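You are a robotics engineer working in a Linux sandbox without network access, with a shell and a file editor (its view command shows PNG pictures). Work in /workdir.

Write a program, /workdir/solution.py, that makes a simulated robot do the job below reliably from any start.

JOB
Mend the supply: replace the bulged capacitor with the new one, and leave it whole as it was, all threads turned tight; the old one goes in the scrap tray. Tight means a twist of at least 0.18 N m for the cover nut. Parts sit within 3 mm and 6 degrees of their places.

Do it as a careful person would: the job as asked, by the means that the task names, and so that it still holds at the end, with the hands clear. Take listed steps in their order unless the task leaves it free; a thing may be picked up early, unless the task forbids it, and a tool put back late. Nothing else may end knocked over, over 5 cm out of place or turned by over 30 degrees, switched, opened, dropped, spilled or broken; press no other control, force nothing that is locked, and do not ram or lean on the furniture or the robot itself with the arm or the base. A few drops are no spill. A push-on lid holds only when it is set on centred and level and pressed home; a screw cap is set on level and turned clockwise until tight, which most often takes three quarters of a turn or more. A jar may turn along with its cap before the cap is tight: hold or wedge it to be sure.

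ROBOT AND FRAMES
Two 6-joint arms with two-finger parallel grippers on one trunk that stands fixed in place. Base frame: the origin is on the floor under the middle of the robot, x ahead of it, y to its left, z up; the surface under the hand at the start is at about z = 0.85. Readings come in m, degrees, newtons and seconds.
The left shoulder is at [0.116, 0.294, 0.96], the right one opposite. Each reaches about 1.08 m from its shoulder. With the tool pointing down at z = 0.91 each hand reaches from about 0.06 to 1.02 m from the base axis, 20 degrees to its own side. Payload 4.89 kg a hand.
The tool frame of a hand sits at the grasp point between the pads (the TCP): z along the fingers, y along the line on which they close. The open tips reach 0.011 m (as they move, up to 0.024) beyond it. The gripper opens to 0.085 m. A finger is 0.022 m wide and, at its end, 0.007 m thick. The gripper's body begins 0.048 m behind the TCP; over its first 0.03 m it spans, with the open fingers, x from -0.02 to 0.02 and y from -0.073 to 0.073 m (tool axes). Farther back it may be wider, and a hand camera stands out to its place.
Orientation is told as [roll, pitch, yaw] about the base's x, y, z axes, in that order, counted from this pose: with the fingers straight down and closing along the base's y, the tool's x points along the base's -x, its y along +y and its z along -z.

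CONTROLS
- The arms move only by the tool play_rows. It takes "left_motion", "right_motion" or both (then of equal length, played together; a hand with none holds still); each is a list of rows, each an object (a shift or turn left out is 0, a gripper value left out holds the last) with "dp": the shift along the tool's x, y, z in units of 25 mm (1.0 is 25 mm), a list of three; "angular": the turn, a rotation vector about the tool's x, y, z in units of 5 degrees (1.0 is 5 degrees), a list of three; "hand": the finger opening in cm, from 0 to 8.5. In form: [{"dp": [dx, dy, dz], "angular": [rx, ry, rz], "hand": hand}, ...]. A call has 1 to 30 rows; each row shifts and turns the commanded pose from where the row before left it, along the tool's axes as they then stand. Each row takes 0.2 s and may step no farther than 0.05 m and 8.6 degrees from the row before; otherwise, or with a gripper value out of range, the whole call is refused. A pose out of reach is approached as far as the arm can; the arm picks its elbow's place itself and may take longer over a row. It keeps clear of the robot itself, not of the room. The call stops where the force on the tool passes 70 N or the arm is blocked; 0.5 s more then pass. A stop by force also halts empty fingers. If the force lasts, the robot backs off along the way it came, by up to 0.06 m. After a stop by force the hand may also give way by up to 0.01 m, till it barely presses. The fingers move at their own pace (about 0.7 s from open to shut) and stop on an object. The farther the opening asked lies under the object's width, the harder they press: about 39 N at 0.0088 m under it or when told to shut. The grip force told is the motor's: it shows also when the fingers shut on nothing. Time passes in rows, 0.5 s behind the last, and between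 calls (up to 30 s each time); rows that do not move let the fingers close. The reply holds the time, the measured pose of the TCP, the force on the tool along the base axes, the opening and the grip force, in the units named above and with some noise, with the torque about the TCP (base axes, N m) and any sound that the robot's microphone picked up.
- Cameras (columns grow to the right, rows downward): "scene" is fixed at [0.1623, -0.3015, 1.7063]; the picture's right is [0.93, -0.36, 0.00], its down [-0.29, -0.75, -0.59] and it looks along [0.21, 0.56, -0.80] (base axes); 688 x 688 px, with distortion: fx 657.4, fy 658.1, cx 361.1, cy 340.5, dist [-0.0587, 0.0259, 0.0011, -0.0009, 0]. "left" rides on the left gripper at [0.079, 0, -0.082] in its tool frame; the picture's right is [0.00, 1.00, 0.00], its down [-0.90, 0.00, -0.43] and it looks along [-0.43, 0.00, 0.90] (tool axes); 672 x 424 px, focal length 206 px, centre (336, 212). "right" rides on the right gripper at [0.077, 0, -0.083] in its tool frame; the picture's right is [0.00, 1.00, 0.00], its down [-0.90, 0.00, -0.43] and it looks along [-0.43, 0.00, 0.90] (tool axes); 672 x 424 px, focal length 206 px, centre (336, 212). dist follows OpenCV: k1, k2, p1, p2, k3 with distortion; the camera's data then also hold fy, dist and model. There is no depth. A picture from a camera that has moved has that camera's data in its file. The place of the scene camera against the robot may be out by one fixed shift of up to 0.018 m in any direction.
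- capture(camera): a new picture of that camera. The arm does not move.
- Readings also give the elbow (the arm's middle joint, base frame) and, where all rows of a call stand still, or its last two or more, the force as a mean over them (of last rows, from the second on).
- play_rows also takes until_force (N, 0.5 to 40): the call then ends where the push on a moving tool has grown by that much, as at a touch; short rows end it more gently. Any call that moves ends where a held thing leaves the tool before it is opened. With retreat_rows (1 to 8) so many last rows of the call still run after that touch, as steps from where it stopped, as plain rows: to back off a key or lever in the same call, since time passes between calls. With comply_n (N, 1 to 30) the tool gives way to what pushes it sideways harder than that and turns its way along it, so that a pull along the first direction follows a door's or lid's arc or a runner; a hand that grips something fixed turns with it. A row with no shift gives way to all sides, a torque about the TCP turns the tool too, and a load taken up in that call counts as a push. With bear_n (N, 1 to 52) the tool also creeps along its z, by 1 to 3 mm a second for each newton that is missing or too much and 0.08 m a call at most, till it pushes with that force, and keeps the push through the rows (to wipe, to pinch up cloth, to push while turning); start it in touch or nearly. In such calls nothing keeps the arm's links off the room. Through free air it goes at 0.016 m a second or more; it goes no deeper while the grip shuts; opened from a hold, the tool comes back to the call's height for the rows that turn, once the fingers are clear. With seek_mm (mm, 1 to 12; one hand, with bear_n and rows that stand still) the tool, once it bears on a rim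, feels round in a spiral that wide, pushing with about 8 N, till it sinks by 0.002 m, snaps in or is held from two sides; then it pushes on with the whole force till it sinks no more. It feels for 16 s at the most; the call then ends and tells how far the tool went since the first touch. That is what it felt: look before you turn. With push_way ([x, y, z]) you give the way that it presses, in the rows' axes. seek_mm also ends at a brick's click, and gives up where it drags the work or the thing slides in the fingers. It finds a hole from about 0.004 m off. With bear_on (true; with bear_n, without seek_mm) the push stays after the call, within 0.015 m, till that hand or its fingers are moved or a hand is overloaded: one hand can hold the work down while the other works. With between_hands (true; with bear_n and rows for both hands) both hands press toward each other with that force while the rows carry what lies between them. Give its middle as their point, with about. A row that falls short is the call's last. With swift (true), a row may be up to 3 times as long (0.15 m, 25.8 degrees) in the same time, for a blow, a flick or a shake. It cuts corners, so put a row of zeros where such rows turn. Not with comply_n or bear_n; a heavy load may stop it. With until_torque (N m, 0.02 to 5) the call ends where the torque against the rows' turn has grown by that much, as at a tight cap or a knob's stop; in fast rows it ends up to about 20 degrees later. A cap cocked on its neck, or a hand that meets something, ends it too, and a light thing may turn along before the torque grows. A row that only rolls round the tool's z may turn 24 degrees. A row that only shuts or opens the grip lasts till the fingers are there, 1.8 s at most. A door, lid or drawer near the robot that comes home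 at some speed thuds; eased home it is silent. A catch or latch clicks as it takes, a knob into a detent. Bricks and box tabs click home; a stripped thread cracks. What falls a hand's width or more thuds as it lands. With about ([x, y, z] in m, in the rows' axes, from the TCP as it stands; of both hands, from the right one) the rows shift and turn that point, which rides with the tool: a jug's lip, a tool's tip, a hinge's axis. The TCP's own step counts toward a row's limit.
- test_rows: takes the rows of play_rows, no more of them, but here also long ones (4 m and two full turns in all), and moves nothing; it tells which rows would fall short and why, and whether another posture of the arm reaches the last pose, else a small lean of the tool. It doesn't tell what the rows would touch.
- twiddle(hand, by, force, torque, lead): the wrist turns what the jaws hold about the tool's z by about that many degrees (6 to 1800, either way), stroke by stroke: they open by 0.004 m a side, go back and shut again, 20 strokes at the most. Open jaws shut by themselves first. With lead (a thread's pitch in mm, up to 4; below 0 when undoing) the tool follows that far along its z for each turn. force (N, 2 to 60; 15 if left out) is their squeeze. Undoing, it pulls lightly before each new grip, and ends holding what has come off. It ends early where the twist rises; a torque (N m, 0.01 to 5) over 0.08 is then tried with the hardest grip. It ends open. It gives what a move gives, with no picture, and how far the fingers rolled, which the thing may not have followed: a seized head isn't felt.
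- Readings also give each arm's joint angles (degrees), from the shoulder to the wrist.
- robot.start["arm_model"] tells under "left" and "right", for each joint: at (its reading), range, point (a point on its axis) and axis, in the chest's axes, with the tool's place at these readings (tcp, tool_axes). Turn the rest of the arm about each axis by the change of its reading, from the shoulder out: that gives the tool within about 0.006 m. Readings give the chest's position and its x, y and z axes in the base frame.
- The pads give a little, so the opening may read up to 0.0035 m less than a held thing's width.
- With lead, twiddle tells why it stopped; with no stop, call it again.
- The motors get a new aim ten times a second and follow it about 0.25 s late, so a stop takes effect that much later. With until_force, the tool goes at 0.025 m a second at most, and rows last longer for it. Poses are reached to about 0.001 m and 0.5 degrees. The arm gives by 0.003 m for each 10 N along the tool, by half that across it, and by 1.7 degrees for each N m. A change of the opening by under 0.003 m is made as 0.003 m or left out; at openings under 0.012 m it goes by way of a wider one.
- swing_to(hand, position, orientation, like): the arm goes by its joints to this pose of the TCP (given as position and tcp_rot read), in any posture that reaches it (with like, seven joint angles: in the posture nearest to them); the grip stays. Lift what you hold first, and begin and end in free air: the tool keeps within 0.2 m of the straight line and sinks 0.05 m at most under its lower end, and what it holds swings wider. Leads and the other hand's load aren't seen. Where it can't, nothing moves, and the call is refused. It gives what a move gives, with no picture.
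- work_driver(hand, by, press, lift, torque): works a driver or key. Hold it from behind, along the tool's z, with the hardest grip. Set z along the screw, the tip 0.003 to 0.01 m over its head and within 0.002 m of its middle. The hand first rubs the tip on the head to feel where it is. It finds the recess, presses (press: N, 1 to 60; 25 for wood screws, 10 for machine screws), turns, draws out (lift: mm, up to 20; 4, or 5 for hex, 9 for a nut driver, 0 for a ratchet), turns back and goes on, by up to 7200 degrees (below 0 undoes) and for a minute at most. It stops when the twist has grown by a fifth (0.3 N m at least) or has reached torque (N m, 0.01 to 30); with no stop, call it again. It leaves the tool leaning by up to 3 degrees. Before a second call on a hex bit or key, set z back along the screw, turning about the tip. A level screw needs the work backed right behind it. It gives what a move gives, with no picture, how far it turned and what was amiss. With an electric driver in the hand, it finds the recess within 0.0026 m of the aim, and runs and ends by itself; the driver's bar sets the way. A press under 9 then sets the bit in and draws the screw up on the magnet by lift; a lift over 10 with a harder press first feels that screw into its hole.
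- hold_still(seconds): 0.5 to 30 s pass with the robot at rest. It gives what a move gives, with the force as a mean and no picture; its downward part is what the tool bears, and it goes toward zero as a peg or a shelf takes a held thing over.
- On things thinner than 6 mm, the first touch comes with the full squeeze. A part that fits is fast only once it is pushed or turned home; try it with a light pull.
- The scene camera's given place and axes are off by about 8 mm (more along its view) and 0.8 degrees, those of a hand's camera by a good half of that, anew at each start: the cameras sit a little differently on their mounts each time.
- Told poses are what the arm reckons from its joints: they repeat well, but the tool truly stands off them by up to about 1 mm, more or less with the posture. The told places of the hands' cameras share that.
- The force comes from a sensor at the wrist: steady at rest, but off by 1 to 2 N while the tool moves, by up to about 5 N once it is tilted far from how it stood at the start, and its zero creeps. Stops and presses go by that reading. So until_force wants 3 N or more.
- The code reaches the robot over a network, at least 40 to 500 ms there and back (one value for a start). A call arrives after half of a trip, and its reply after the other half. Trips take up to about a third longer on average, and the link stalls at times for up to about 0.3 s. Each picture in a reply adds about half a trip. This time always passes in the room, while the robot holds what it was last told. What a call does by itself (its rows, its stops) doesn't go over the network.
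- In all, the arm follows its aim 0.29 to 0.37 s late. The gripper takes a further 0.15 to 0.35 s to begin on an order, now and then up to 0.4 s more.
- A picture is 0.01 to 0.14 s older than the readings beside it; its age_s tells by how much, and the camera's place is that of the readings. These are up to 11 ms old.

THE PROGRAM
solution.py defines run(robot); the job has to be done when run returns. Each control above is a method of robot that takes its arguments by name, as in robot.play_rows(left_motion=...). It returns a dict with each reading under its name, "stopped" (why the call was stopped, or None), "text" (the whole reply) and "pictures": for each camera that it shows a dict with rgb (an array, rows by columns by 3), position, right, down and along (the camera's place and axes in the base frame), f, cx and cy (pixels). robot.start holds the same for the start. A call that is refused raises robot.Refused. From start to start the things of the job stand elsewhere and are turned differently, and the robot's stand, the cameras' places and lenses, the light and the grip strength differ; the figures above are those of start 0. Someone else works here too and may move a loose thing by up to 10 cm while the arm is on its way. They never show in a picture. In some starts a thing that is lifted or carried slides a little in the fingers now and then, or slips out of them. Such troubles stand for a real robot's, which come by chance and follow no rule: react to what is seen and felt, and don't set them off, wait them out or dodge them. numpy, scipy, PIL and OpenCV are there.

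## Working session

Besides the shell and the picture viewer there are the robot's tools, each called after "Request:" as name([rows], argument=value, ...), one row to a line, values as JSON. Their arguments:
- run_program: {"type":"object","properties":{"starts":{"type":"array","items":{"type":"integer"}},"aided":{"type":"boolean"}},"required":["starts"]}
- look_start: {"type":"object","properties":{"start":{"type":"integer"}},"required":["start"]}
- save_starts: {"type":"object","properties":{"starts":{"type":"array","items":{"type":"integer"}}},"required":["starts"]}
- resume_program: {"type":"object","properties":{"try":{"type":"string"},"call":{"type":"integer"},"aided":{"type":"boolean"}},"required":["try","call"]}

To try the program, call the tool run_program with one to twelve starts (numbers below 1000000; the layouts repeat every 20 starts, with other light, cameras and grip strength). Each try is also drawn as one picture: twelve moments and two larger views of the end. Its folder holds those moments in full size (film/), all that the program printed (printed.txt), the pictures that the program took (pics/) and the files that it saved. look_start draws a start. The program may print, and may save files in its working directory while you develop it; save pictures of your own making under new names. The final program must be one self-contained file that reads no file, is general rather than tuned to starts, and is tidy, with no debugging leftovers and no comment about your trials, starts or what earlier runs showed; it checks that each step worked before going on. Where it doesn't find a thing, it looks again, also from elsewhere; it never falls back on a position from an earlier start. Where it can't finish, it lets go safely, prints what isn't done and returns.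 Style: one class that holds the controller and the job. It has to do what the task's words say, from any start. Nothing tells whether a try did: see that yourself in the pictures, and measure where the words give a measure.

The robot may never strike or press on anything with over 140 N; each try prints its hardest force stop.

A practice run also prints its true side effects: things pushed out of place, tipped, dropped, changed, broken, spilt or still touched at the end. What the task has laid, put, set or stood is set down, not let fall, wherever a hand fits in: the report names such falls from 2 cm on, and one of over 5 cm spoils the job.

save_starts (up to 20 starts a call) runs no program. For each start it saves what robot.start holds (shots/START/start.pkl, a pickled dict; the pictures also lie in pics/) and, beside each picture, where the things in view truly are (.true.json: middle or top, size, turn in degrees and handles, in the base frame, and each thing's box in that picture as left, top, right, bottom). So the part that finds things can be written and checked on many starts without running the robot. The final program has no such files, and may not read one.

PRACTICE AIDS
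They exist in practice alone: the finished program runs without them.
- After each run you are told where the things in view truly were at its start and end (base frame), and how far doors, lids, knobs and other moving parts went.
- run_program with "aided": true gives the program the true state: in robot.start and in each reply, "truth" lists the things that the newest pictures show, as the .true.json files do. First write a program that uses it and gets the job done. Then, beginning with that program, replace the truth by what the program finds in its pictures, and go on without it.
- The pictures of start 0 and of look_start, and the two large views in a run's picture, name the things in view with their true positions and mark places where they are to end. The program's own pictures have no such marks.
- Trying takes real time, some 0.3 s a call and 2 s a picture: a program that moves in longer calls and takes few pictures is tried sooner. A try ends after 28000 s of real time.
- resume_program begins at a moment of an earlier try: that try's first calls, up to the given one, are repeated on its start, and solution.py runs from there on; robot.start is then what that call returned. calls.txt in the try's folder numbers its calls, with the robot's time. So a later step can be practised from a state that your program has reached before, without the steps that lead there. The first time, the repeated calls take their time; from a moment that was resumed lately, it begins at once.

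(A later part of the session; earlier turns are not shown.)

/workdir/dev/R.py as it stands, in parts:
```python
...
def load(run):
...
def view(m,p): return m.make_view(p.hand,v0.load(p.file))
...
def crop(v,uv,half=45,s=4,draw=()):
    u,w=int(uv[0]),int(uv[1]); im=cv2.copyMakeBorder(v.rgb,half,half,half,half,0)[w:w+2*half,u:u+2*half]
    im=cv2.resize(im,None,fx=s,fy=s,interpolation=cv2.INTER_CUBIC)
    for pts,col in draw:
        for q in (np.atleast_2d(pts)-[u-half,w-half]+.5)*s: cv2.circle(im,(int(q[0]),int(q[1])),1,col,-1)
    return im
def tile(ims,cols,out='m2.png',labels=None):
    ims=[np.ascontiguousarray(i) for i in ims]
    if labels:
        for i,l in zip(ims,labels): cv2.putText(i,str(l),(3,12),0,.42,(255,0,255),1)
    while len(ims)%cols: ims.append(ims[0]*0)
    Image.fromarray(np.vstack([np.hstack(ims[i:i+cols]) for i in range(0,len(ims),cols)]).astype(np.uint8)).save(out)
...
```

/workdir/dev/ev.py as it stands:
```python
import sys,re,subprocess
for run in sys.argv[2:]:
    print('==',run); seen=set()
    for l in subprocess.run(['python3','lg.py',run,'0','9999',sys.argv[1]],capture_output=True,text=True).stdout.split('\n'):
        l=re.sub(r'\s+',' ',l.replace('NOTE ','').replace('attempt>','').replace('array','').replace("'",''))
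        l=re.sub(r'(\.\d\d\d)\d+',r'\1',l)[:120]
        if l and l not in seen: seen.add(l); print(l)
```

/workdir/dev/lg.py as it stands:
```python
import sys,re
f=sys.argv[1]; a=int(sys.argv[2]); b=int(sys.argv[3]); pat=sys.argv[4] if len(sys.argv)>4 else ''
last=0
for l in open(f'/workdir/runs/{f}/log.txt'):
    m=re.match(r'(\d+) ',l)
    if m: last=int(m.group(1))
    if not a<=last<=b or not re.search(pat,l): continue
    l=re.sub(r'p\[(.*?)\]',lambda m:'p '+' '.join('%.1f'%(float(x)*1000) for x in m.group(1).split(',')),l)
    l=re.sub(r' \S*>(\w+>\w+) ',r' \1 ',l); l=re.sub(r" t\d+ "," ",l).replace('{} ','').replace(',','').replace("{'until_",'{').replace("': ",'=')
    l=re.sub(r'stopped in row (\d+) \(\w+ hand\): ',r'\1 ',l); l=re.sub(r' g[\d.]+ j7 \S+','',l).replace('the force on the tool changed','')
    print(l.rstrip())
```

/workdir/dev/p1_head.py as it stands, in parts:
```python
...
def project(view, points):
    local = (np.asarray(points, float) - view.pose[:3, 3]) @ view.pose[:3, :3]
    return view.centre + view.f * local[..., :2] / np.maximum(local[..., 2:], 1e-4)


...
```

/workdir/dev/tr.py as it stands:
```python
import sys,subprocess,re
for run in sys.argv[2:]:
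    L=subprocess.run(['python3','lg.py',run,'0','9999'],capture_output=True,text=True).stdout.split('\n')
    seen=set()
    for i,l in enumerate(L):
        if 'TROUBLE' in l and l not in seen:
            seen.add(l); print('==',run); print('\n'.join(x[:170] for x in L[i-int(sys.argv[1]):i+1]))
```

Request:
run_program(starts=[7,9,10,13,14], aided=true)

```text
start 7: the program ran to its end; ended at 1169 s after 514 calls; force stops 0; side effects: none; picture: runs/029_start7/film.png
truly, at the start (base frame, m): capacitor cover middle [0.366, 0.01, 0.908], turned -90.0 degrees; smoothing capacitor middle [0.366, 0.056, 0.89], turned -90.0 degrees; new capacitor middle [0.369, -0.213, 0.862], turned -53.0 degrees; smoothing capacitor middle [0.366, -0.036, 0.89], turned -90.0 degrees; cover nut middle [0.366, 0.092, 0.928], turned -90.0 degrees; cover nut middle [0.366, -0.072, 0.928], turned -90.0 degrees; bulged capacitor middle [0.366, 0.01, 0.89], turned -90.0 degrees; scrap tray top [0.348, 0.245, 0.854], turned -74.0 degrees; tester cover middle [0.564, -0.128, 0.92], turned to -0.0 degrees (shut 0.0, open 100.0); tester start key middle [0.558, -0.215, 0.902], slid to -0.0 (shut 0.0, open 0.002); tester switch middle [0.555, -0.263, 0.908], slid to 0.0 (shut 0.0, open 0.014); tester dial middle [0.618, -0.225, 0.909], turned to 0.0 degrees (shut 0.0, open 120.0); capacitor tester middle [0.61, -0.19, 0.9], turned -90.0 degrees; print key middle [0.581, 0.285, 0.907], slid to -0.0 (shut 0.0, open 0.002); printer switch middle [0.583, 0.217, 0.913], slid to 0.0 (shut 0.0, open 0.014); printer lid middle [0.653, 0.25, 0.908], turned to -0.0 degrees (shut 0.0, open 100.0)
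truly, at the end (base frame, m): capacitor cover middle [0.367, 0.01, 0.908], turned -90.0 degrees; smoothing capacitor middle [0.366, 0.056, 0.89], turned -90.0 degrees; new capacitor middle [0.366, 0.01, 0.89], turned -90.0 degrees; smoothing capacitor middle [0.366, -0.036, 0.89], turned -90.0 degrees; cover nut middle [0.366, 0.092, 0.928], turned -34.0 degrees; cover nut middle [0.366, -0.072, 0.928], turned 117.0 degrees; bulged capacitor middle [0.352, 0.228, 0.867], turned -164.0 degrees; scrap tray top [0.348, 0.244, 0.854], turned -74.0 degrees; reject tray middle [0.57, 0.425, 0.861], turned -90.0 degrees; 1000 microfarad 16 volt radial capacitor middle [0.57, 0.399, 0.86], turned 16.0 degrees; print key middle [0.581, 0.285, 0.907], slid to -0.0 (shut 0.0, open 0.002); tester switch middle [0.555, -0.263, 0.908], slid to 0.0 (shut 0.0, open 0.014); tester start key middle [0.558, -0.215, 0.902], slid to -0.0 (shut 0.0, open 0.002); printer switch middle [0.583, 0.217, 0.913], slid to 0.0 (shut 0.0, open 0.014); tester dial middle [0.618, -0.225, 0.909], turned to 0.0 degrees (shut 0.0, open 120.0); scrap tray middle [0.348, 0.244, 0.863], turned -74.0 degrees
truly, parts that move: tester cover turns from 0 (shut) to 100 (open) degrees: -0 at the start, -0 to -0 on the way, -0 at the end; tester start key slides from 0 (shut) to 2 (open) mm: -0 at the start, -0 to -0 on the way, -0 at the end; tester switch slides from 0 (shut) to 14 (open) mm: 0 at the start, 0 to 0 on the way, 0 at the end; tester dial turns from 0 (shut) to 120 (open) degrees: 0 at the start, 0 to 0 on the way, 0 at the end; print key slides from 0 (shut) to 2 (open) mm: -0 at the start, -0 to -0 on the way, -0 at the end; printer switch slides from 0 (shut) to 14 (open) mm: 0 at the start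, 0 to 0 on the way, 0 at the end; printer lid turns from 0 (shut) to 100 (open) degrees: -0 at the start, -0 to -0 on the way, -0 at the end; parts scale tare button slides from 0 (shut) to 2 (open) mm: -0 at the start, -0 to -0 on the way, -0 at the end
Trouble: the old capacitor slipped out of the left hand
Trouble: the grip on the new capacitor failed
Trouble: the left hand did not get to where it was sent
Trouble: the new capacitor slipped out of the right hand
Trouble: the cover slipped out of the right hand
Done.

start 9: the program ran to its end; ended at 875 s after 497 calls; force stops 0; side effects: none; picture: runs/029_start9/film.png
truly, at the start (base frame, m): capacitor cover middle [0.516, -0.04, 0.908], turned -90.0 degrees; smoothing capacitor middle [0.516, 0.006, 0.89], turned -90.0 degrees; new capacitor middle [0.609, -0.204, 0.862], turned 147.0 degrees; smoothing capacitor middle [0.516, -0.086, 0.89], turned -90.0 degrees; cover nut middle [0.516, 0.042, 0.928], turned -90.0 degrees; cover nut middle [0.516, -0.122, 0.928], turned -90.0 degrees; bulged capacitor middle [0.516, -0.04, 0.89], turned -90.0 degrees; scrap tray top [0.526, 0.169, 0.854], turned -90.0 degrees; small foam holder middle [0.492, -0.238, 0.86], turned -109.0 degrees; tester cover middle [0.714, -0.178, 0.92], turned to -0.0 degrees (shut 0.0, open 100.0); tester start key middle [0.708, -0.265, 0.902], slid to -0.0 (shut 0.0, open 0.002); tester switch middle [0.705, -0.313, 0.908], slid to 0.0 (shut 0.0, open 0.014); scrap tray middle [0.526, 0.169, 0.863], turned -90.0 degrees; tester dial middle [0.768, -0.275, 0.909], turned to 0.0 degrees (shut 0.0, open 120.0); print key middle [0.731, 0.235, 0.907], slid to -0.0 (shut 0.0, open 0.002); parts scale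 tare button middle [0.689, -0.055, 0.869], slid to -0.0 (shut 0.0, open 0.002)
truly, at the end (base frame, m): capacitor cover middle [0.516, -0.406, 0.862], turned -90.0 degrees; smoothing capacitor middle [0.516, 0.006, 0.89], turned -90.0 degrees; new capacitor middle [0.602, -0.307, 0.863], turned 116.0 degrees; smoothing capacitor middle [0.516, -0.086, 0.89], turned -90.0 degrees; cover nut middle [0.626, -0.522, 0.858], turned -35.0 degrees; cover nut middle [0.626, -0.45, 0.858], turned -11.0 degrees; bulged capacitor middle [0.518, 0.142, 0.866], turned -4.0 degrees; scrap tray top [0.527, 0.168, 0.854], turned -90.0 degrees; small foam holder middle [0.492, -0.238, 0.86], turned -109.0 degrees; tester switch middle [0.705, -0.313, 0.908], slid to 0.0 (shut 0.0, open 0.014); 1000 microfarad 16 volt radial capacitor middle [0.72, 0.401, 0.86], turned 0.0 degrees; 1000 microfarad 16 volt radial capacitor middle [0.72, 0.375, 0.86], turned 8.0 degrees; reject tray middle [0.72, 0.375, 0.861], turned -90.0 degrees; 1000 microfarad 16 volt radial capacitor middle [0.72, 0.349, 0.86], turned 16.0 degrees; tester start key middle [0.708, -0.265, 0.902], slid to -0.0 (shut 0.0, open 0.002); scrap tray middle [0.527, 0.168, 0.863], turned -90.0 degrees
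truly, parts that move: tester cover turns from 0 (shut) to 100 (open) degrees: -0 at the start, -0 to -0 on the way, -0 at the end; tester start key slides from 0 (shut) to 2 (open) mm: -0 at the start, -0 to -0 on the way, -0 at the end; tester switch slides from 0 (shut) to 14 (open) mm: 0 at the start, 0 to 0 on the way, 0 at the end; tester dial turns from 0 (shut) to 120 (open) degrees: 0 at the start, 0 to 0 on the way, 0 at the end; print key slides from 0 (shut) to 2 (open) mm: -0 at the start, -0 to -0 on the way, -0 at the end; parts scale tare button slides from 0 (shut) to 2 (open) mm: -0 at the start, -0 to -0 on the way, -0 at the end; printer switch slides from 0 (shut) to 14 (open) mm: 0 at the start, 0 to 0 on the way, 0 at the end; printer lid turns from 0 (shut) to 100 (open) degrees: -0 at the start, -0 to -0 on the way, -0 at the end
Trouble: the right hand did not get to where it was sent
Trouble: the old capacitor slipped out of the left hand
Trouble: the new capacitor slipped out of the right hand
Trouble: the new capacitor is not to be seen
Trouble: the new capacitor is not to be seen
Trouble: the new capacitor is not to be seen
Trouble: the new capacitor is not to be seen
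Trouble: the new capacitor is not to be seen
Trouble: the new capacitor is not to be seen
Trouble: the new capacitor is not to be seen
Not done: plug in the new capacitor, put on the cover, tighten the left nut, tighten the right nut

start 10: the program ran to its end; ended at 506 s after 245 calls; force stops 0; side effects: none; picture: runs/029_start10/film.png
truly, at the start (base frame, m): capacitor cover middle [0.366, 0.01, 0.908], turned -90.0 degrees; smoothing capacitor middle [0.366, 0.056, 0.89], turned -90.0 degrees; new capacitor middle [0.286, -0.169, 0.862], turned -135.0 degrees; smoothing capacitor middle [0.366, -0.036, 0.89], turned -90.0 degrees; cover nut middle [0.366, 0.092, 0.928], turned -90.0 degrees; cover nut middle [0.366, -0.072, 0.928], turned -90.0 degrees; bulged capacitor middle [0.366, 0.01, 0.89], turned -90.0 degrees; scrap tray top [0.358, 0.195, 0.854], turned -89.0 degrees; printer switch middle [0.583, 0.217, 0.913], slid to 0.0 (shut 0.0, open 0.014); print key middle [0.581, 0.285, 0.907], slid to -0.0 (shut 0.0, open 0.002); printer lid middle [0.653, 0.25, 0.908], turned to -0.0 degrees (shut 0.0, open 100.0); label printer middle [0.611, 0.25, 0.877], turned -90.0 degrees; label roll middle [0.656, 0.25, 0.885], turned -90.0 degrees; tester cover middle [0.564, -0.128, 0.92], turned to -0.0 degrees (shut 0.0, open 100.0); 1000 microfarad 16 volt radial capacitor middle [0.57, 0.399, 0.86], turned 16.0 degrees; scrap tray middle [0.358, 0.195, 0.863], turned -89.0 degrees
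truly, at the end (base frame, m): capacitor cover middle [0.404, -0.159, 0.879], turned -79.0 degrees; smoothing capacitor middle [0.366, 0.056, 0.89], turned -90.0 degrees; new capacitor middle [0.286, -0.169, 0.862], turned -135.0 degrees; smoothing capacitor middle [0.366, -0.036, 0.89], turned -90.0 degrees; cover nut middle [0.477, -0.471, 0.858], turned 134.0 degrees; cover nut middle [0.477, -0.4, 0.858], turned -31.0 degrees; bulged capacitor middle [0.366, 0.01, 0.89], turned -90.0 degrees; scrap tray top [0.358, 0.195, 0.854], turned -89.0 degrees; 1000 microfarad 16 volt radial capacitor middle [0.57, 0.451, 0.86], turned 0.0 degrees; 1000 microfarad 16 volt radial capacitor middle [0.57, 0.425, 0.86], turned 8.0 degrees; reject tray middle [0.57, 0.425, 0.861], turned -90.0 degrees; 1000 microfarad 16 volt radial capacitor middle [0.57, 0.399, 0.86], turned 16.0 degrees; print key middle [0.581, 0.285, 0.907], slid to -0.0 (shut 0.0, open 0.002); tester switch middle [0.555, -0.263, 0.908], slid to 0.0 (shut 0.0, open 0.014); weighing tray middle [0.675, 0.425, 0.861], turned -90.0 degrees; printer switch middle [0.583, 0.217, 0.913], slid to 0.0 (shut 0.0, open 0.014)
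truly, parts that move: printer switch slides from 0 (shut) to 14 (open) mm: 0 at the start, 0 to 0 on the way, 0 at the end; print key slides from 0 (shut) to 2 (open) mm: -0 at the start, -0 to -0 on the way, -0 at the end; printer lid turns from 0 (shut) to 100 (open) degrees: -0 at the start, -0 to -0 on the way, -0 at the end; tester cover turns from 0 (shut) to 100 (open) degrees: -0 at the start, -0 to -0 on the way, -0 at the end; tester start key slides from 0 (shut) to 2 (open) mm: -0 at the start, -0 to -0 on the way, -0 at the end; tester switch slides from 0 (shut) to 14 (open) mm: 0 at the start, 0 to 0 on the way, 0 at the end; parts scale tare button slides from 0 (shut) to 2 (open) mm: -0 at the start, -0 to -0 on the way, -0 at the end; tester dial turns from 0 (shut) to 120 (open) degrees: 0 at the start, 0 to 0 on the way, 0 at the end
Trouble: the cover slipped out of the right hand
Trouble: the cover is not to be seen
Trouble: the cover is not to be seen
Trouble: the cover is not to be seen
Trouble: the cover is not to be seen
Trouble: the cover is not to be seen
Trouble: the cover is not to be seen
Trouble: the cover is not to be seen
Not done: take off the cover, scrap the old capacitor, read the socket's polarity, plug in the new capacitor, put on the cover, tighten the left nut, tighten the right nut

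start 13: the program ran to its end; ended at 865 s after 439 calls; force stops 0; side effects: none; picture: runs/029_start13/film.png
truly, at the start (base frame, m): capacitor cover middle [0.416, -0.04, 0.908], turned -90.0 degrees; smoothing capacitor middle [0.416, 0.006, 0.89], turned -90.0 degrees; new capacitor middle [0.518, -0.164, 0.862], turned -6.0 degrees; smoothing capacitor middle [0.416, -0.086, 0.89], turned -90.0 degrees; cover nut middle [0.416, 0.042, 0.928], turned -90.0 degrees; cover nut middle [0.416, -0.122, 0.928], turned -90.0 degrees; bulged capacitor middle [0.416, -0.04, 0.89], turned -90.0 degrees; scrap tray top [0.427, 0.196, 0.854], turned -91.0 degrees; printer switch middle [0.633, 0.167, 0.913], slid to 0.0 (shut 0.0, open 0.014); print key middle [0.631, 0.235, 0.907], slid to -0.0 (shut 0.0, open 0.002); printer lid middle [0.703, 0.2, 0.908], turned to -0.0 degrees (shut 0.0, open 100.0); label printer middle [0.661, 0.2, 0.877], turned -90.0 degrees; tester cover middle [0.614, -0.178, 0.92], turned to -0.0 degrees (shut 0.0, open 100.0); tester switch middle [0.605, -0.313, 0.908], slid to 0.0 (shut 0.0, open 0.014); tester start key middle [0.608, -0.265, 0.902], slid to -0.0 (shut 0.0, open 0.002); tester dial middle [0.668, -0.275, 0.909], turned to 0.0 degrees (shut 0.0, open 120.0)
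truly, at the end (base frame, m): capacitor cover middle [0.418, -0.416, 0.862], turned -90.0 degrees; smoothing capacitor middle [0.416, 0.006, 0.89], turned -90.0 degrees; new capacitor middle [0.409, -0.299, 0.863], turned 99.0 degrees; smoothing capacitor middle [0.416, -0.086, 0.89], turned -90.0 degrees; cover nut middle [0.528, -0.522, 0.858], turned 142.0 degrees; cover nut middle [0.528, -0.448, 0.858], turned -22.0 degrees; bulged capacitor middle [0.428, 0.193, 0.867], turned -1.0 degrees; tester switch middle [0.605, -0.313, 0.908], slid to 0.0 (shut 0.0, open 0.014); 1000 microfarad 16 volt radial capacitor middle [0.62, 0.401, 0.86], turned 0.0 degrees; 1000 microfarad 16 volt radial capacitor middle [0.62, 0.375, 0.86], turned 8.0 degrees; reject tray middle [0.62, 0.375, 0.861], turned -90.0 degrees; lot card middle [0.62, 0.57, 0.85], turned -90.0 degrees; 1000 microfarad 16 volt radial capacitor middle [0.62, 0.349, 0.86], turned 16.0 degrees; tester start key middle [0.608, -0.265, 0.902], slid to -0.0 (shut 0.0, open 0.002); small foam holder middle [0.399, -0.247, 0.86], turned -72.0 degrees; print key middle [0.631, 0.235, 0.907], slid to -0.0 (shut 0.0, open 0.002)
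truly, parts that move: printer switch slides from 0 (shut) to 14 (open) mm: 0 at the start, 0 to 0 on the way, 0 at the end; print key slides from 0 (shut) to 2 (open) mm: -0 at the start, -0 to -0 on the way, -0 at the end; printer lid turns from 0 (shut) to 100 (open) degrees: -0 at the start, -0 to -0 on the way, -0 at the end; tester cover turns from 0 (shut) to 100 (open) degrees: -0 at the start, -0 to -0 on the way, -0 at the end; tester switch slides from 0 (shut) to 14 (open) mm: 0 at the start, 0 to 0 on the way, 0 at the end; tester start key slides from 0 (shut) to 2 (open) mm: -0 at the start, -0 to -0 on the way, -0 at the end; tester dial turns from 0 (shut) to 120 (open) degrees: 0 at the start, 0 to 0 on the way, 0 at the end; parts scale tare button slides from 0 (shut) to 2 (open) mm: -0 at the start, -0 to -0 on the way, -0 at the end
Trouble: the old capacitor slipped out of the left hand
Trouble: the new capacitor slipped out of the left hand
Trouble: the new capacitor is not to be seen
Trouble: the new capacitor is not to be seen
Trouble: the new capacitor is not to be seen
Trouble: the new capacitor is not to be seen
Trouble: the new capacitor is not to be seen
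Trouble: the new capacitor is not to be seen
Trouble: the new capacitor is not to be seen
Not done: plug in the new capacitor, put on the cover, tighten the left nut, tighten the right nut

start 14: the program ran to its end; ended at 1231 s after 609 calls; force stops 0; side effects: none; picture: runs/029_start14/film.png
truly, at the start (base frame, m): capacitor cover middle [0.466, -0.04, 0.908], turned -90.0 degrees; smoothing capacitor middle [0.466, 0.006, 0.89], turned -90.0 degrees; new capacitor middle [0.543, -0.174, 0.862], turned -137.0 degrees; smoothing capacitor middle [0.466, -0.086, 0.89], turned -90.0 degrees; cover nut middle [0.466, 0.042, 0.928], turned -90.0 degrees; cover nut middle [0.466, -0.122, 0.928], turned -90.0 degrees; bulged capacitor middle [0.466, -0.04, 0.89], turned -90.0 degrees; scrap tray top [0.524, 0.169, 0.854], turned -70.0 degrees; small foam holder middle [0.444, -0.261, 0.86], turned -95.0 degrees; tester switch middle [0.655, -0.313, 0.908], slid to 0.0 (shut 0.0, open 0.014); tester start key middle [0.658, -0.265, 0.902], slid to -0.0 (shut 0.0, open 0.002); tester cover middle [0.664, -0.178, 0.92], turned to -0.0 degrees (shut 0.0, open 100.0); scrap tray middle [0.524, 0.169, 0.863], turned -70.0 degrees; print key middle [0.681, 0.235, 0.907], slid to -0.0 (shut 0.0, open 0.002); printer switch middle [0.683, 0.167, 0.913], slid to 0.0 (shut 0.0, open 0.014); tester dial middle [0.718, -0.275, 0.909], turned to 0.0 degrees (shut 0.0, open 120.0)
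truly, at the end (base frame, m): capacitor cover middle [0.466, -0.04, 0.908], turned -90.0 degrees; smoothing capacitor middle [0.466, 0.006, 0.89], turned -90.0 degrees; new capacitor middle [0.466, -0.04, 0.89], turned -90.0 degrees; smoothing capacitor middle [0.466, -0.086, 0.89], turned -90.0 degrees; cover nut middle [0.466, 0.042, 0.928], turned 143.0 degrees; cover nut middle [0.466, -0.122, 0.928], turned 133.0 degrees; bulged capacitor middle [0.532, 0.148, 0.867], turned -160.0 degrees; scrap tray top [0.524, 0.168, 0.854], turned -69.0 degrees; tester switch middle [0.655, -0.313, 0.908], slid to 0.0 (shut 0.0, open 0.014); small foam holder middle [0.444, -0.261, 0.86], turned -95.0 degrees; 1000 microfarad 16 volt radial capacitor middle [0.67, 0.401, 0.86], turned 0.0 degrees; 1000 microfarad 16 volt radial capacitor middle [0.67, 0.375, 0.86], turned 8.0 degrees; reject tray middle [0.67, 0.375, 0.861], turned -90.0 degrees; lot card middle [0.67, 0.57, 0.85], turned -90.0 degrees; tester start key middle [0.658, -0.265, 0.902], slid to -0.0 (shut 0.0, open 0.002); 1000 microfarad 16 volt radial capacitor middle [0.67, 0.349, 0.86], turned 16.0 degrees
truly, parts that move: tester switch slides from 0 (shut) to 14 (open) mm: 0 at the start, 0 to 0 on the way, 0 at the end; tester start key slides from 0 (shut) to 2 (open) mm: -0 at the start, -0 to -0 on the way, -0 at the end; tester cover turns from 0 (shut) to 100 (open) degrees: -0 at the start, -0 to -0 on the way, -0 at the end; print key slides from 0 (shut) to 2 (open) mm: -0 at the start, -0 to -0 on the way, -0 at the end; printer switch slides from 0 (shut) to 14 (open) mm: 0 at the start, 0 to 0 on the way, 0 at the end; tester dial turns from 0 (shut) to 120 (open) degrees: 0 at the start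, 0 to 0 on the way, 0 at the end; parts scale tare button slides from 0 (shut) to 2 (open) mm: -0 at the start, -0 to -0 on the way, -0 at the end; printer lid turns from 0 (shut) to 100 (open) degrees: -0 at the start, -0 to -0 on the way, -0 at the end
Trouble: the cover slipped out of the right hand
Trouble: the old capacitor slipped out of the left hand
Trouble: the new capacitor slipped out of the right hand
Trouble: the new capacitor slipped out of the left hand
Trouble: the cover slipped out of the right hand
Trouble: something is in the way of the cover
Done.
```

```bash
cd /workdir/dev; python3 ev.py 'NOTE (DROP|loose|rests new|TROUB)' 029_start7 029_start9 029_start13 029_start14 | head -60; python3 tr.py 3 029_start7 029_start9 | grep -B3 -E "did not get|grip on" | cut -c1-150; cat > t8.py <<'E'
from R import *
ims=[]
for run,name,key in (('029_start9','new capacitor','put_right'),('029_start13','new capacitor','put_right'),('029_start10','capacitor cover','locate_cover')):
    m,P=load(run); n=[r['n'] for r in m.rec if r['o'].get('stopped')=='test drop'][-1]
    ps=[p for p in P if key in p.where and p.n>n][:5]
    t=[t for p in ps for t in p.truth if t['name']==name][0]; print(t)
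    h=40 if 'new' in name else 120
    ims+=[crop(v,np.clip(project(v,t['centre']),0,(671,423)),h,120//h) for v in (view(m,p) for p in ps)]
tile(ims,5)
E
python3 t8.py
```

```text
== 029_start7
DROP (scrap_old old capacitor left) scrap_old>find_tray>search>look_down_on>travel>rise>move
TROUBLE the old capacitor slipped out of the left hand
rests new capacitor 0.375 0.0 90 [ 366.081 -214.797 861.990] 30.0
rests new capacitor 0.374 0.0 70 [ 374.711 -226.708 867.777] -150.0
loose new capacitor (-149.999 ([-10. 17.320 0. ])) 0.031 0
TROUBLE the grip on the new capacitor failed
rests new capacitor 0.369 0.0 90 [ 421.838 -196.070 861.990] 30.0
DROP (plug_in_new new capacitor left) plug_in_new>start_in_socket>travel>move
TROUBLE the left hand did not get to where it was sent
rests new capacitor 0.510 0.0 90 [457.797 152.675 861.990] 90.0
DROP (plug_in_new new capacitor right) plug_in_new>hand_over>move
TROUBLE the new capacitor slipped out of the right hand
rests new capacitor 0.425 0.0 90 [ 372.607 -142.622 861.990] 60.0
DROP (put_on_cover cover right) put_on_cover>lift_cover>move
TROUBLE the cover slipped out of the right hand
== 029_start9
DROP (take_off_cover cover right) take_off_cover>lift_cover>move
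TROUBLE the right hand did not get to where it was sent
DROP (scrap_old old capacitor left) scrap_old>find_tray>search>look_down_on>travel>rise>move
TROUBLE the old capacitor slipped out of the left hand
rests new capacitor 0.386 0.0 90 [ 611.341 -204.997 862.054] 150.0
DROP (plug_in_new new capacitor right) plug_in_new>hand_over>move
TROUBLE the new capacitor slipped out of the right hand
rests new capacitor 0.247 0.0 90 [ 599.247 -308.341 862.054] 30.0
rests new capacitor 0.206 0.0 90 [ 599.179 -307.434 862.054] 30.0
rests new capacitor 0.264 0.0 90 [ 598.200 -308.522 862.054] 30.0
TROUBLE the new capacitor is not to be seen
rests new capacitor 0.262 0.0 90 [ 599.247 -308.341 862.054] 30.0
rests new capacitor 0.217 0.0 90 [ 598.178 -307.434 862.054] 30.0
rests new capacitor 0.275 0.0 90 [ 598.199 -308.524 862.054] 30.0
rests new capacitor 0.255 0.0 90 [ 599.247 -308.341 862.054] 30.0
rests new capacitor 0.211 0.0 90 [ 598.178 -308.434 862.054] 30.0
rests new capacitor 0.285 0.0 90 [ 598.200 -308.523 862.054] 30.0
rests new capacitor 0.257 0.0 90 [ 599.248 -308.342 862.054] 30.0
rests new capacitor 0.206 0.0 90 [ 598.179 -307.435 862.054] 30.0
rests new capacitor 0.261 0.0 90 [ 598.200 -308.523 862.054] 30.0
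rests new capacitor 0.215 0.0 90 [ 599.179 -307.434 862.054] 30.0
rests new capacitor 0.272 0.0 90 [ 598.199 -308.522 862.054] 30.0
rests new capacitor 0.244 0.0 90 [ 599.247 -308.341 862.054] 30.0
rests new capacitor 0.218 0.0 90 [ 599.179 -307.435 862.054] 30.0
rests new capacitor 0.262 0.0 90 [ 598.200 -309.523 862.054] 30.0
rests new capacitor 0.248 0.0 90 [ 599.246 -308.341 862.054] 30.0
rests new capacitor 0.206 0.0 90 [ 599.178 -306.434 862.054] 30.0
rests new capacitor 0.269 0.0 90 [ 598.201 -308.522 862.054] 30.0
== 029_start13
DROP (scrap_old old capacitor left) scrap_old>find_tray>search>look_down_on>travel>move
TROUBLE the old capacitor slipped out of the left hand
loose old capacitor (-90.000 ([-20. 0. 0.])) 0.031 0
rests new capacitor 0.500 0.0 90 [ 517.828 -168.101 861.918] 90.0
DROP (plug_in_new new capacitor left) plug_in_new>start_in_socket>travel>rise>move
TROUBLE the new capacitor slipped out of the left hand
rests new capacitor 0.257 0.0 90 [ 406.297 -299.951 861.918] 15.0
TROUBLE the new capacitor is not to be seen
rests new capacitor 0.247 0.0 90 [ 406.296 -299.951 861.918] 15.0
rests new capacitor 0.254 0.0 90 [ 405.297 -299.951 861.918] 15.0
rests new capacitor 0.256 0.0 90 [ 405.298 -299.952 861.918] 15.0
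rests new capacitor 0.249 0.0 90 [ 405.297 -299.951 861.918] 15.0
rests new capacitor 0.242 0.0 90 [ 405.297 -299.952 861.918] 15.0
rests new capacitor 0.260 0.0 90 [ 405.297 -299.952 861.918] 15.0
204 r reach>feel {force=4.0} p 380.8 -223.1 886.7 r[0.1 -20.0 -150.1] F[-0.5 -0.3 -0.9] M[0.0 -0.01 -0.03] w0.04
205 r shut_on>fingers p 380.8 -223.1 886.7 r[0.1 -20.0 -150.1] F[-0.6 -0.4 -0.7] M[0.01 -0.03 -0.02] w0.0
206 r shut_on>fingers p 380.8 -223.1 886.7 r[0.1 -20.0 -150.1] F[-0.2 -0.4 -0.8] M[0.0 0.04 -0.03] w0.036
NOTE TROUBLE the grip on the new capacitor failed
--
246 l travel>move p 365.4 10.5 999.9 r[0.2 0.5 92.0] F[-0.3 -0.3 0.0] M[0.04 -0.04 0.02] w0.0248
NOTE DROP ('plug_in_new' 'new capacitor' 'left') attempt>plug_in_new>start_in_socket>travel>move
247 l travel>move p 365.5 9.7 939.5 r[0.0 0.1 92.4] F[-0.7 0.2 0.6] M[-0.02 -0.03 0.01] w0.0248 STOP test drop
NOTE TROUBLE the left hand did not get to where it was sent
--
119 r shut_on>fingers p 516.5 -39.9 921.6 r[0.2 -0.2 89.9] F[-0.4 -0.3 2.1] M[-0.17 0.02 -0.01] w0.0439
NOTE DROP ('take_off_cover' 'cover' 'right') attempt>take_off_cover>lift_cover>move
120 r lift_cover>move p 516.6 -39.9 933.7 r[0.2 -0.2 89.9] F[-0.6 0.6 0.4] M[0.16 -0.02 0.01] w0.0439 STOP test drop
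NOTE TROUBLE the right hand did not get to where it was sent
{'name': 'new capacitor', 'centre': [0.602, -0.307, 0.863], 'size': [0.025, 0.025, 0.047], 'yaw': 116.0, 'tilt': 90, 'foot_top_z': [0.845, 0.88]}
{'name': 'new capacitor', 'centre': [0.409, -0.299, 0.863], 'size': [0.025, 0.025, 0.047], 'yaw': 99.0, 'tilt': 90, 'foot_top_z': [0.845, 0.88]}
{'name': 'capacitor cover', 'centre': [0.404, -0.159, 0.879], 'size': [0.194, 0.044, 0.024], 'yaw': -79.0, 'tilt': 153, 'foot_top_z': [0.85, 0.907]}
```

View /workdir/dev/m2.png

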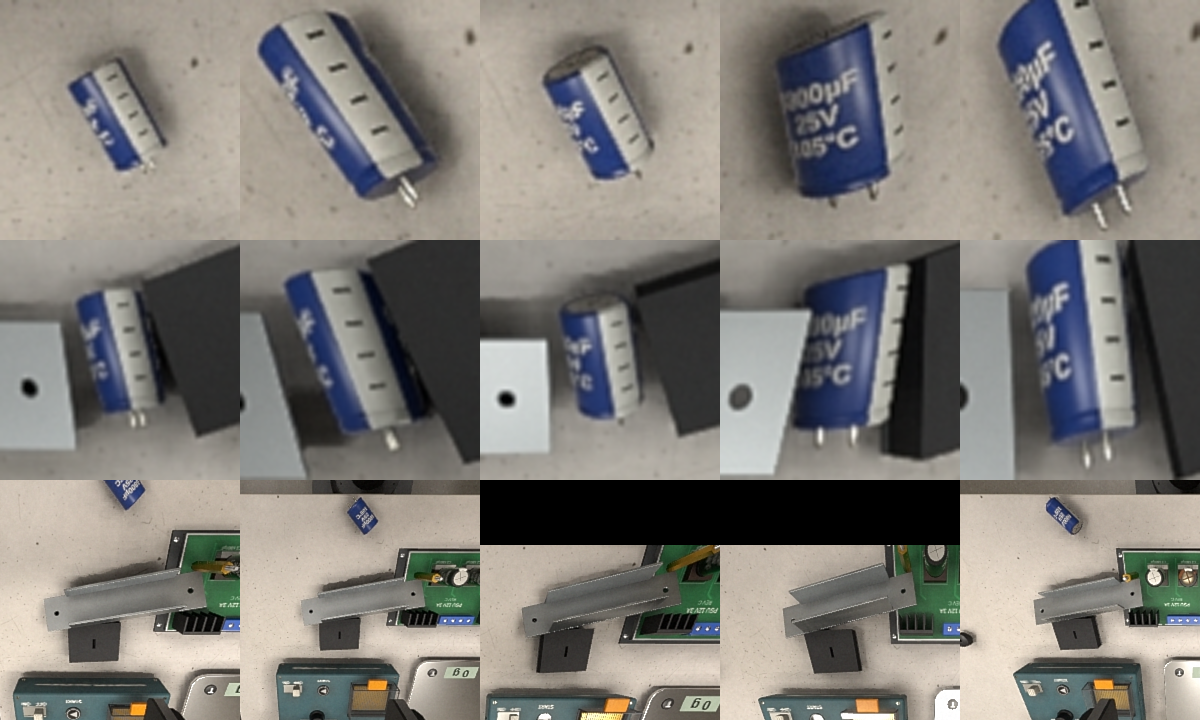

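```bash
cd /workdir; ls dev; cat dev/build.sh; wc -l dev/p*.py solution.py; cat dev/dbg.py
```

```text
R.py
build.sh
c1.py
dbg.py
e1.py
e2.py
e3.py
e4.py
ed.py
ev.py
lg.py
lib0.py
m.png
m2.png
mont.py
o1.py
o2.py
o3.py
o4.py
p1_head.py
p2_motion.py
p3_old.txt
p3_vision.py
p4_job.py
p4_old.txt
r0.png
r1.png
sc0.png
sc1.png
sc2.png
sc3.png
summ.py
t1.py
t2.py
t3.py
t4.py
t5.py
t6.py
t7.py
t8.py
t9.py
tr.py
v0.py
v25
#!/bin/bash
cd /workdir/dev
cat p1_head.py p2_motion.py p3_vision.py p4_job.py > ../solution.py
[ "$1" = dbg ] && cat dbg.py >> ../solution.py
python3 -m py_compile ../solution.py && python3 -m pyflakes ../solution.py 2>/dev/null; wc -l ../solution.py
   211 dev/p1_head.py
   189 dev/p2_motion.py
   318 dev/p3_vision.py
   654 dev/p4_job.py
  1426 solution.py
  2798 total


# ---- development logging ----
DROPS = ["capacitor", "cover"]
import re, pickle, traceback, sys, time
np.set_printoptions(precision=4, suppress=True, linewidth=220)
class Spy:
    def __init__(s, robot):
        s.r = robot; s.start = robot.start; s.Refused = robot.Refused; s.n = 0; s.log = open("log.txt", "w"); s.rec = []; s.m = None
        s.done = set(); s.rng = np.random.default_rng(int(robot.start["pictures"]["right"]["rgb"].sum()))
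    def where(s):
        return ">".join(f.name for f in traceback.extract_stack()[:-2] if f.name not in ("run", "<module>", "<lambda>", "call", "play", "main", "wrapper", "_bootstrap") and "solution" in f.filename)
    def want_drop(s, name, k):
        if name != "play_rows" or len(k) != 1: return None
        h = list(k)[0].split("_")[0]; held = s.m.held[h]; rows = k[h + "_motion"]; w = s.where()
        if not held or not w.endswith("move") or w.endswith(("unscrew>move", "scrap_old>move")) or len(rows) < 3 or "clear_hands" in w or "put_right" in w: return None
        key = (w.split(">")[1], held.name, h)
        if not any(re.search(d, " ".join(key)) for d in DROPS) or key in s.done or s.rng.random() > 0.4: return None
        s.done.add(key); i = int(s.rng.integers(0, len(rows)))
        rows = [dict(r) for r in rows[:i + 3]]; rows[max(len(rows) - 3, 0)]["hand"] = min(held.width * 100 + 3, 8.5); k[h + "_motion"] = rows
        s.log.write(f"NOTE DROP {key} {w}\n")
        return h
    def __getattr__(s, name):
        def call(**k):
            fall = s.want_drop(name, k)
            o = getattr(s.r, name)(**k); s.n += 1
            if fall:
                o = s.r.play_rows(**{fall + "_motion": [{}] * 3})
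                o = dict(s.r.play_rows(**{fall + "_motion": [{"hand": 0}]})); o["stopped"] = "test drop"
            h = k.get("camera") or ("left" if "left_motion" in k else "right")
            if name == "capture":
                s.log.write(f"{s.n} PIC {h} {s.where()}\n")
            else:
                x = {a: b for a, b in k.items() if "motion" not in a}
                s.log.write(f"{s.n} t{o['time_s']:.0f} {h[0]} {s.where()} {x} p{o[h+'_position']} r{o[h+'_tcp_rot']} F{o[h+'_force']} M{o[h+'_moment']} w{o[h+'_grip_width']} g{o[h+'_gripper_force']} j7 {o[h+'_joint angles'][6]} {'STOP '+str(o['stopped'])[:60] if o['stopped'] else ''} {o.get('heard') or ''}\n")
            s.log.flush()
            s.rec.append(dict(n=s.n, name=name, hand=h, where=s.where(), o={a: b for a, b in o.items() if a not in ("pictures",)}))
            return o
        return call
def run(robot):
    spy = Spy(robot); m = Mender(spy); spy.m = m
    def note(*a):
        spy.log.write("NOTE " + " ".join(str(np.round(x, 4)) if isinstance(x, (float, list, np.ndarray)) else str(x) for x in a) + "\n")
    m.note = note
    try:
        m.run()
    except Exception:
        traceback.print_exc(file=sys.stdout)
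    keep = {k: v for k, v in m.__dict__.items() if k not in ("robot", "state", "note")}
    pickle.dump(dict(rec=spy.rec, m=keep, truth=robot.start.get("truth")), open("rec.pkl", "wb"))
    spy.log.close()
def show6(T):
    y = bearing(T[:3, 0]); T = T @ frame(turn=-y * UP)
    return np.round(np.r_[T[:3,3]*1e3, Rotation.from_matrix(T[:3,:3]).as_rotvec(degrees=True)[:2], y], 2)
```

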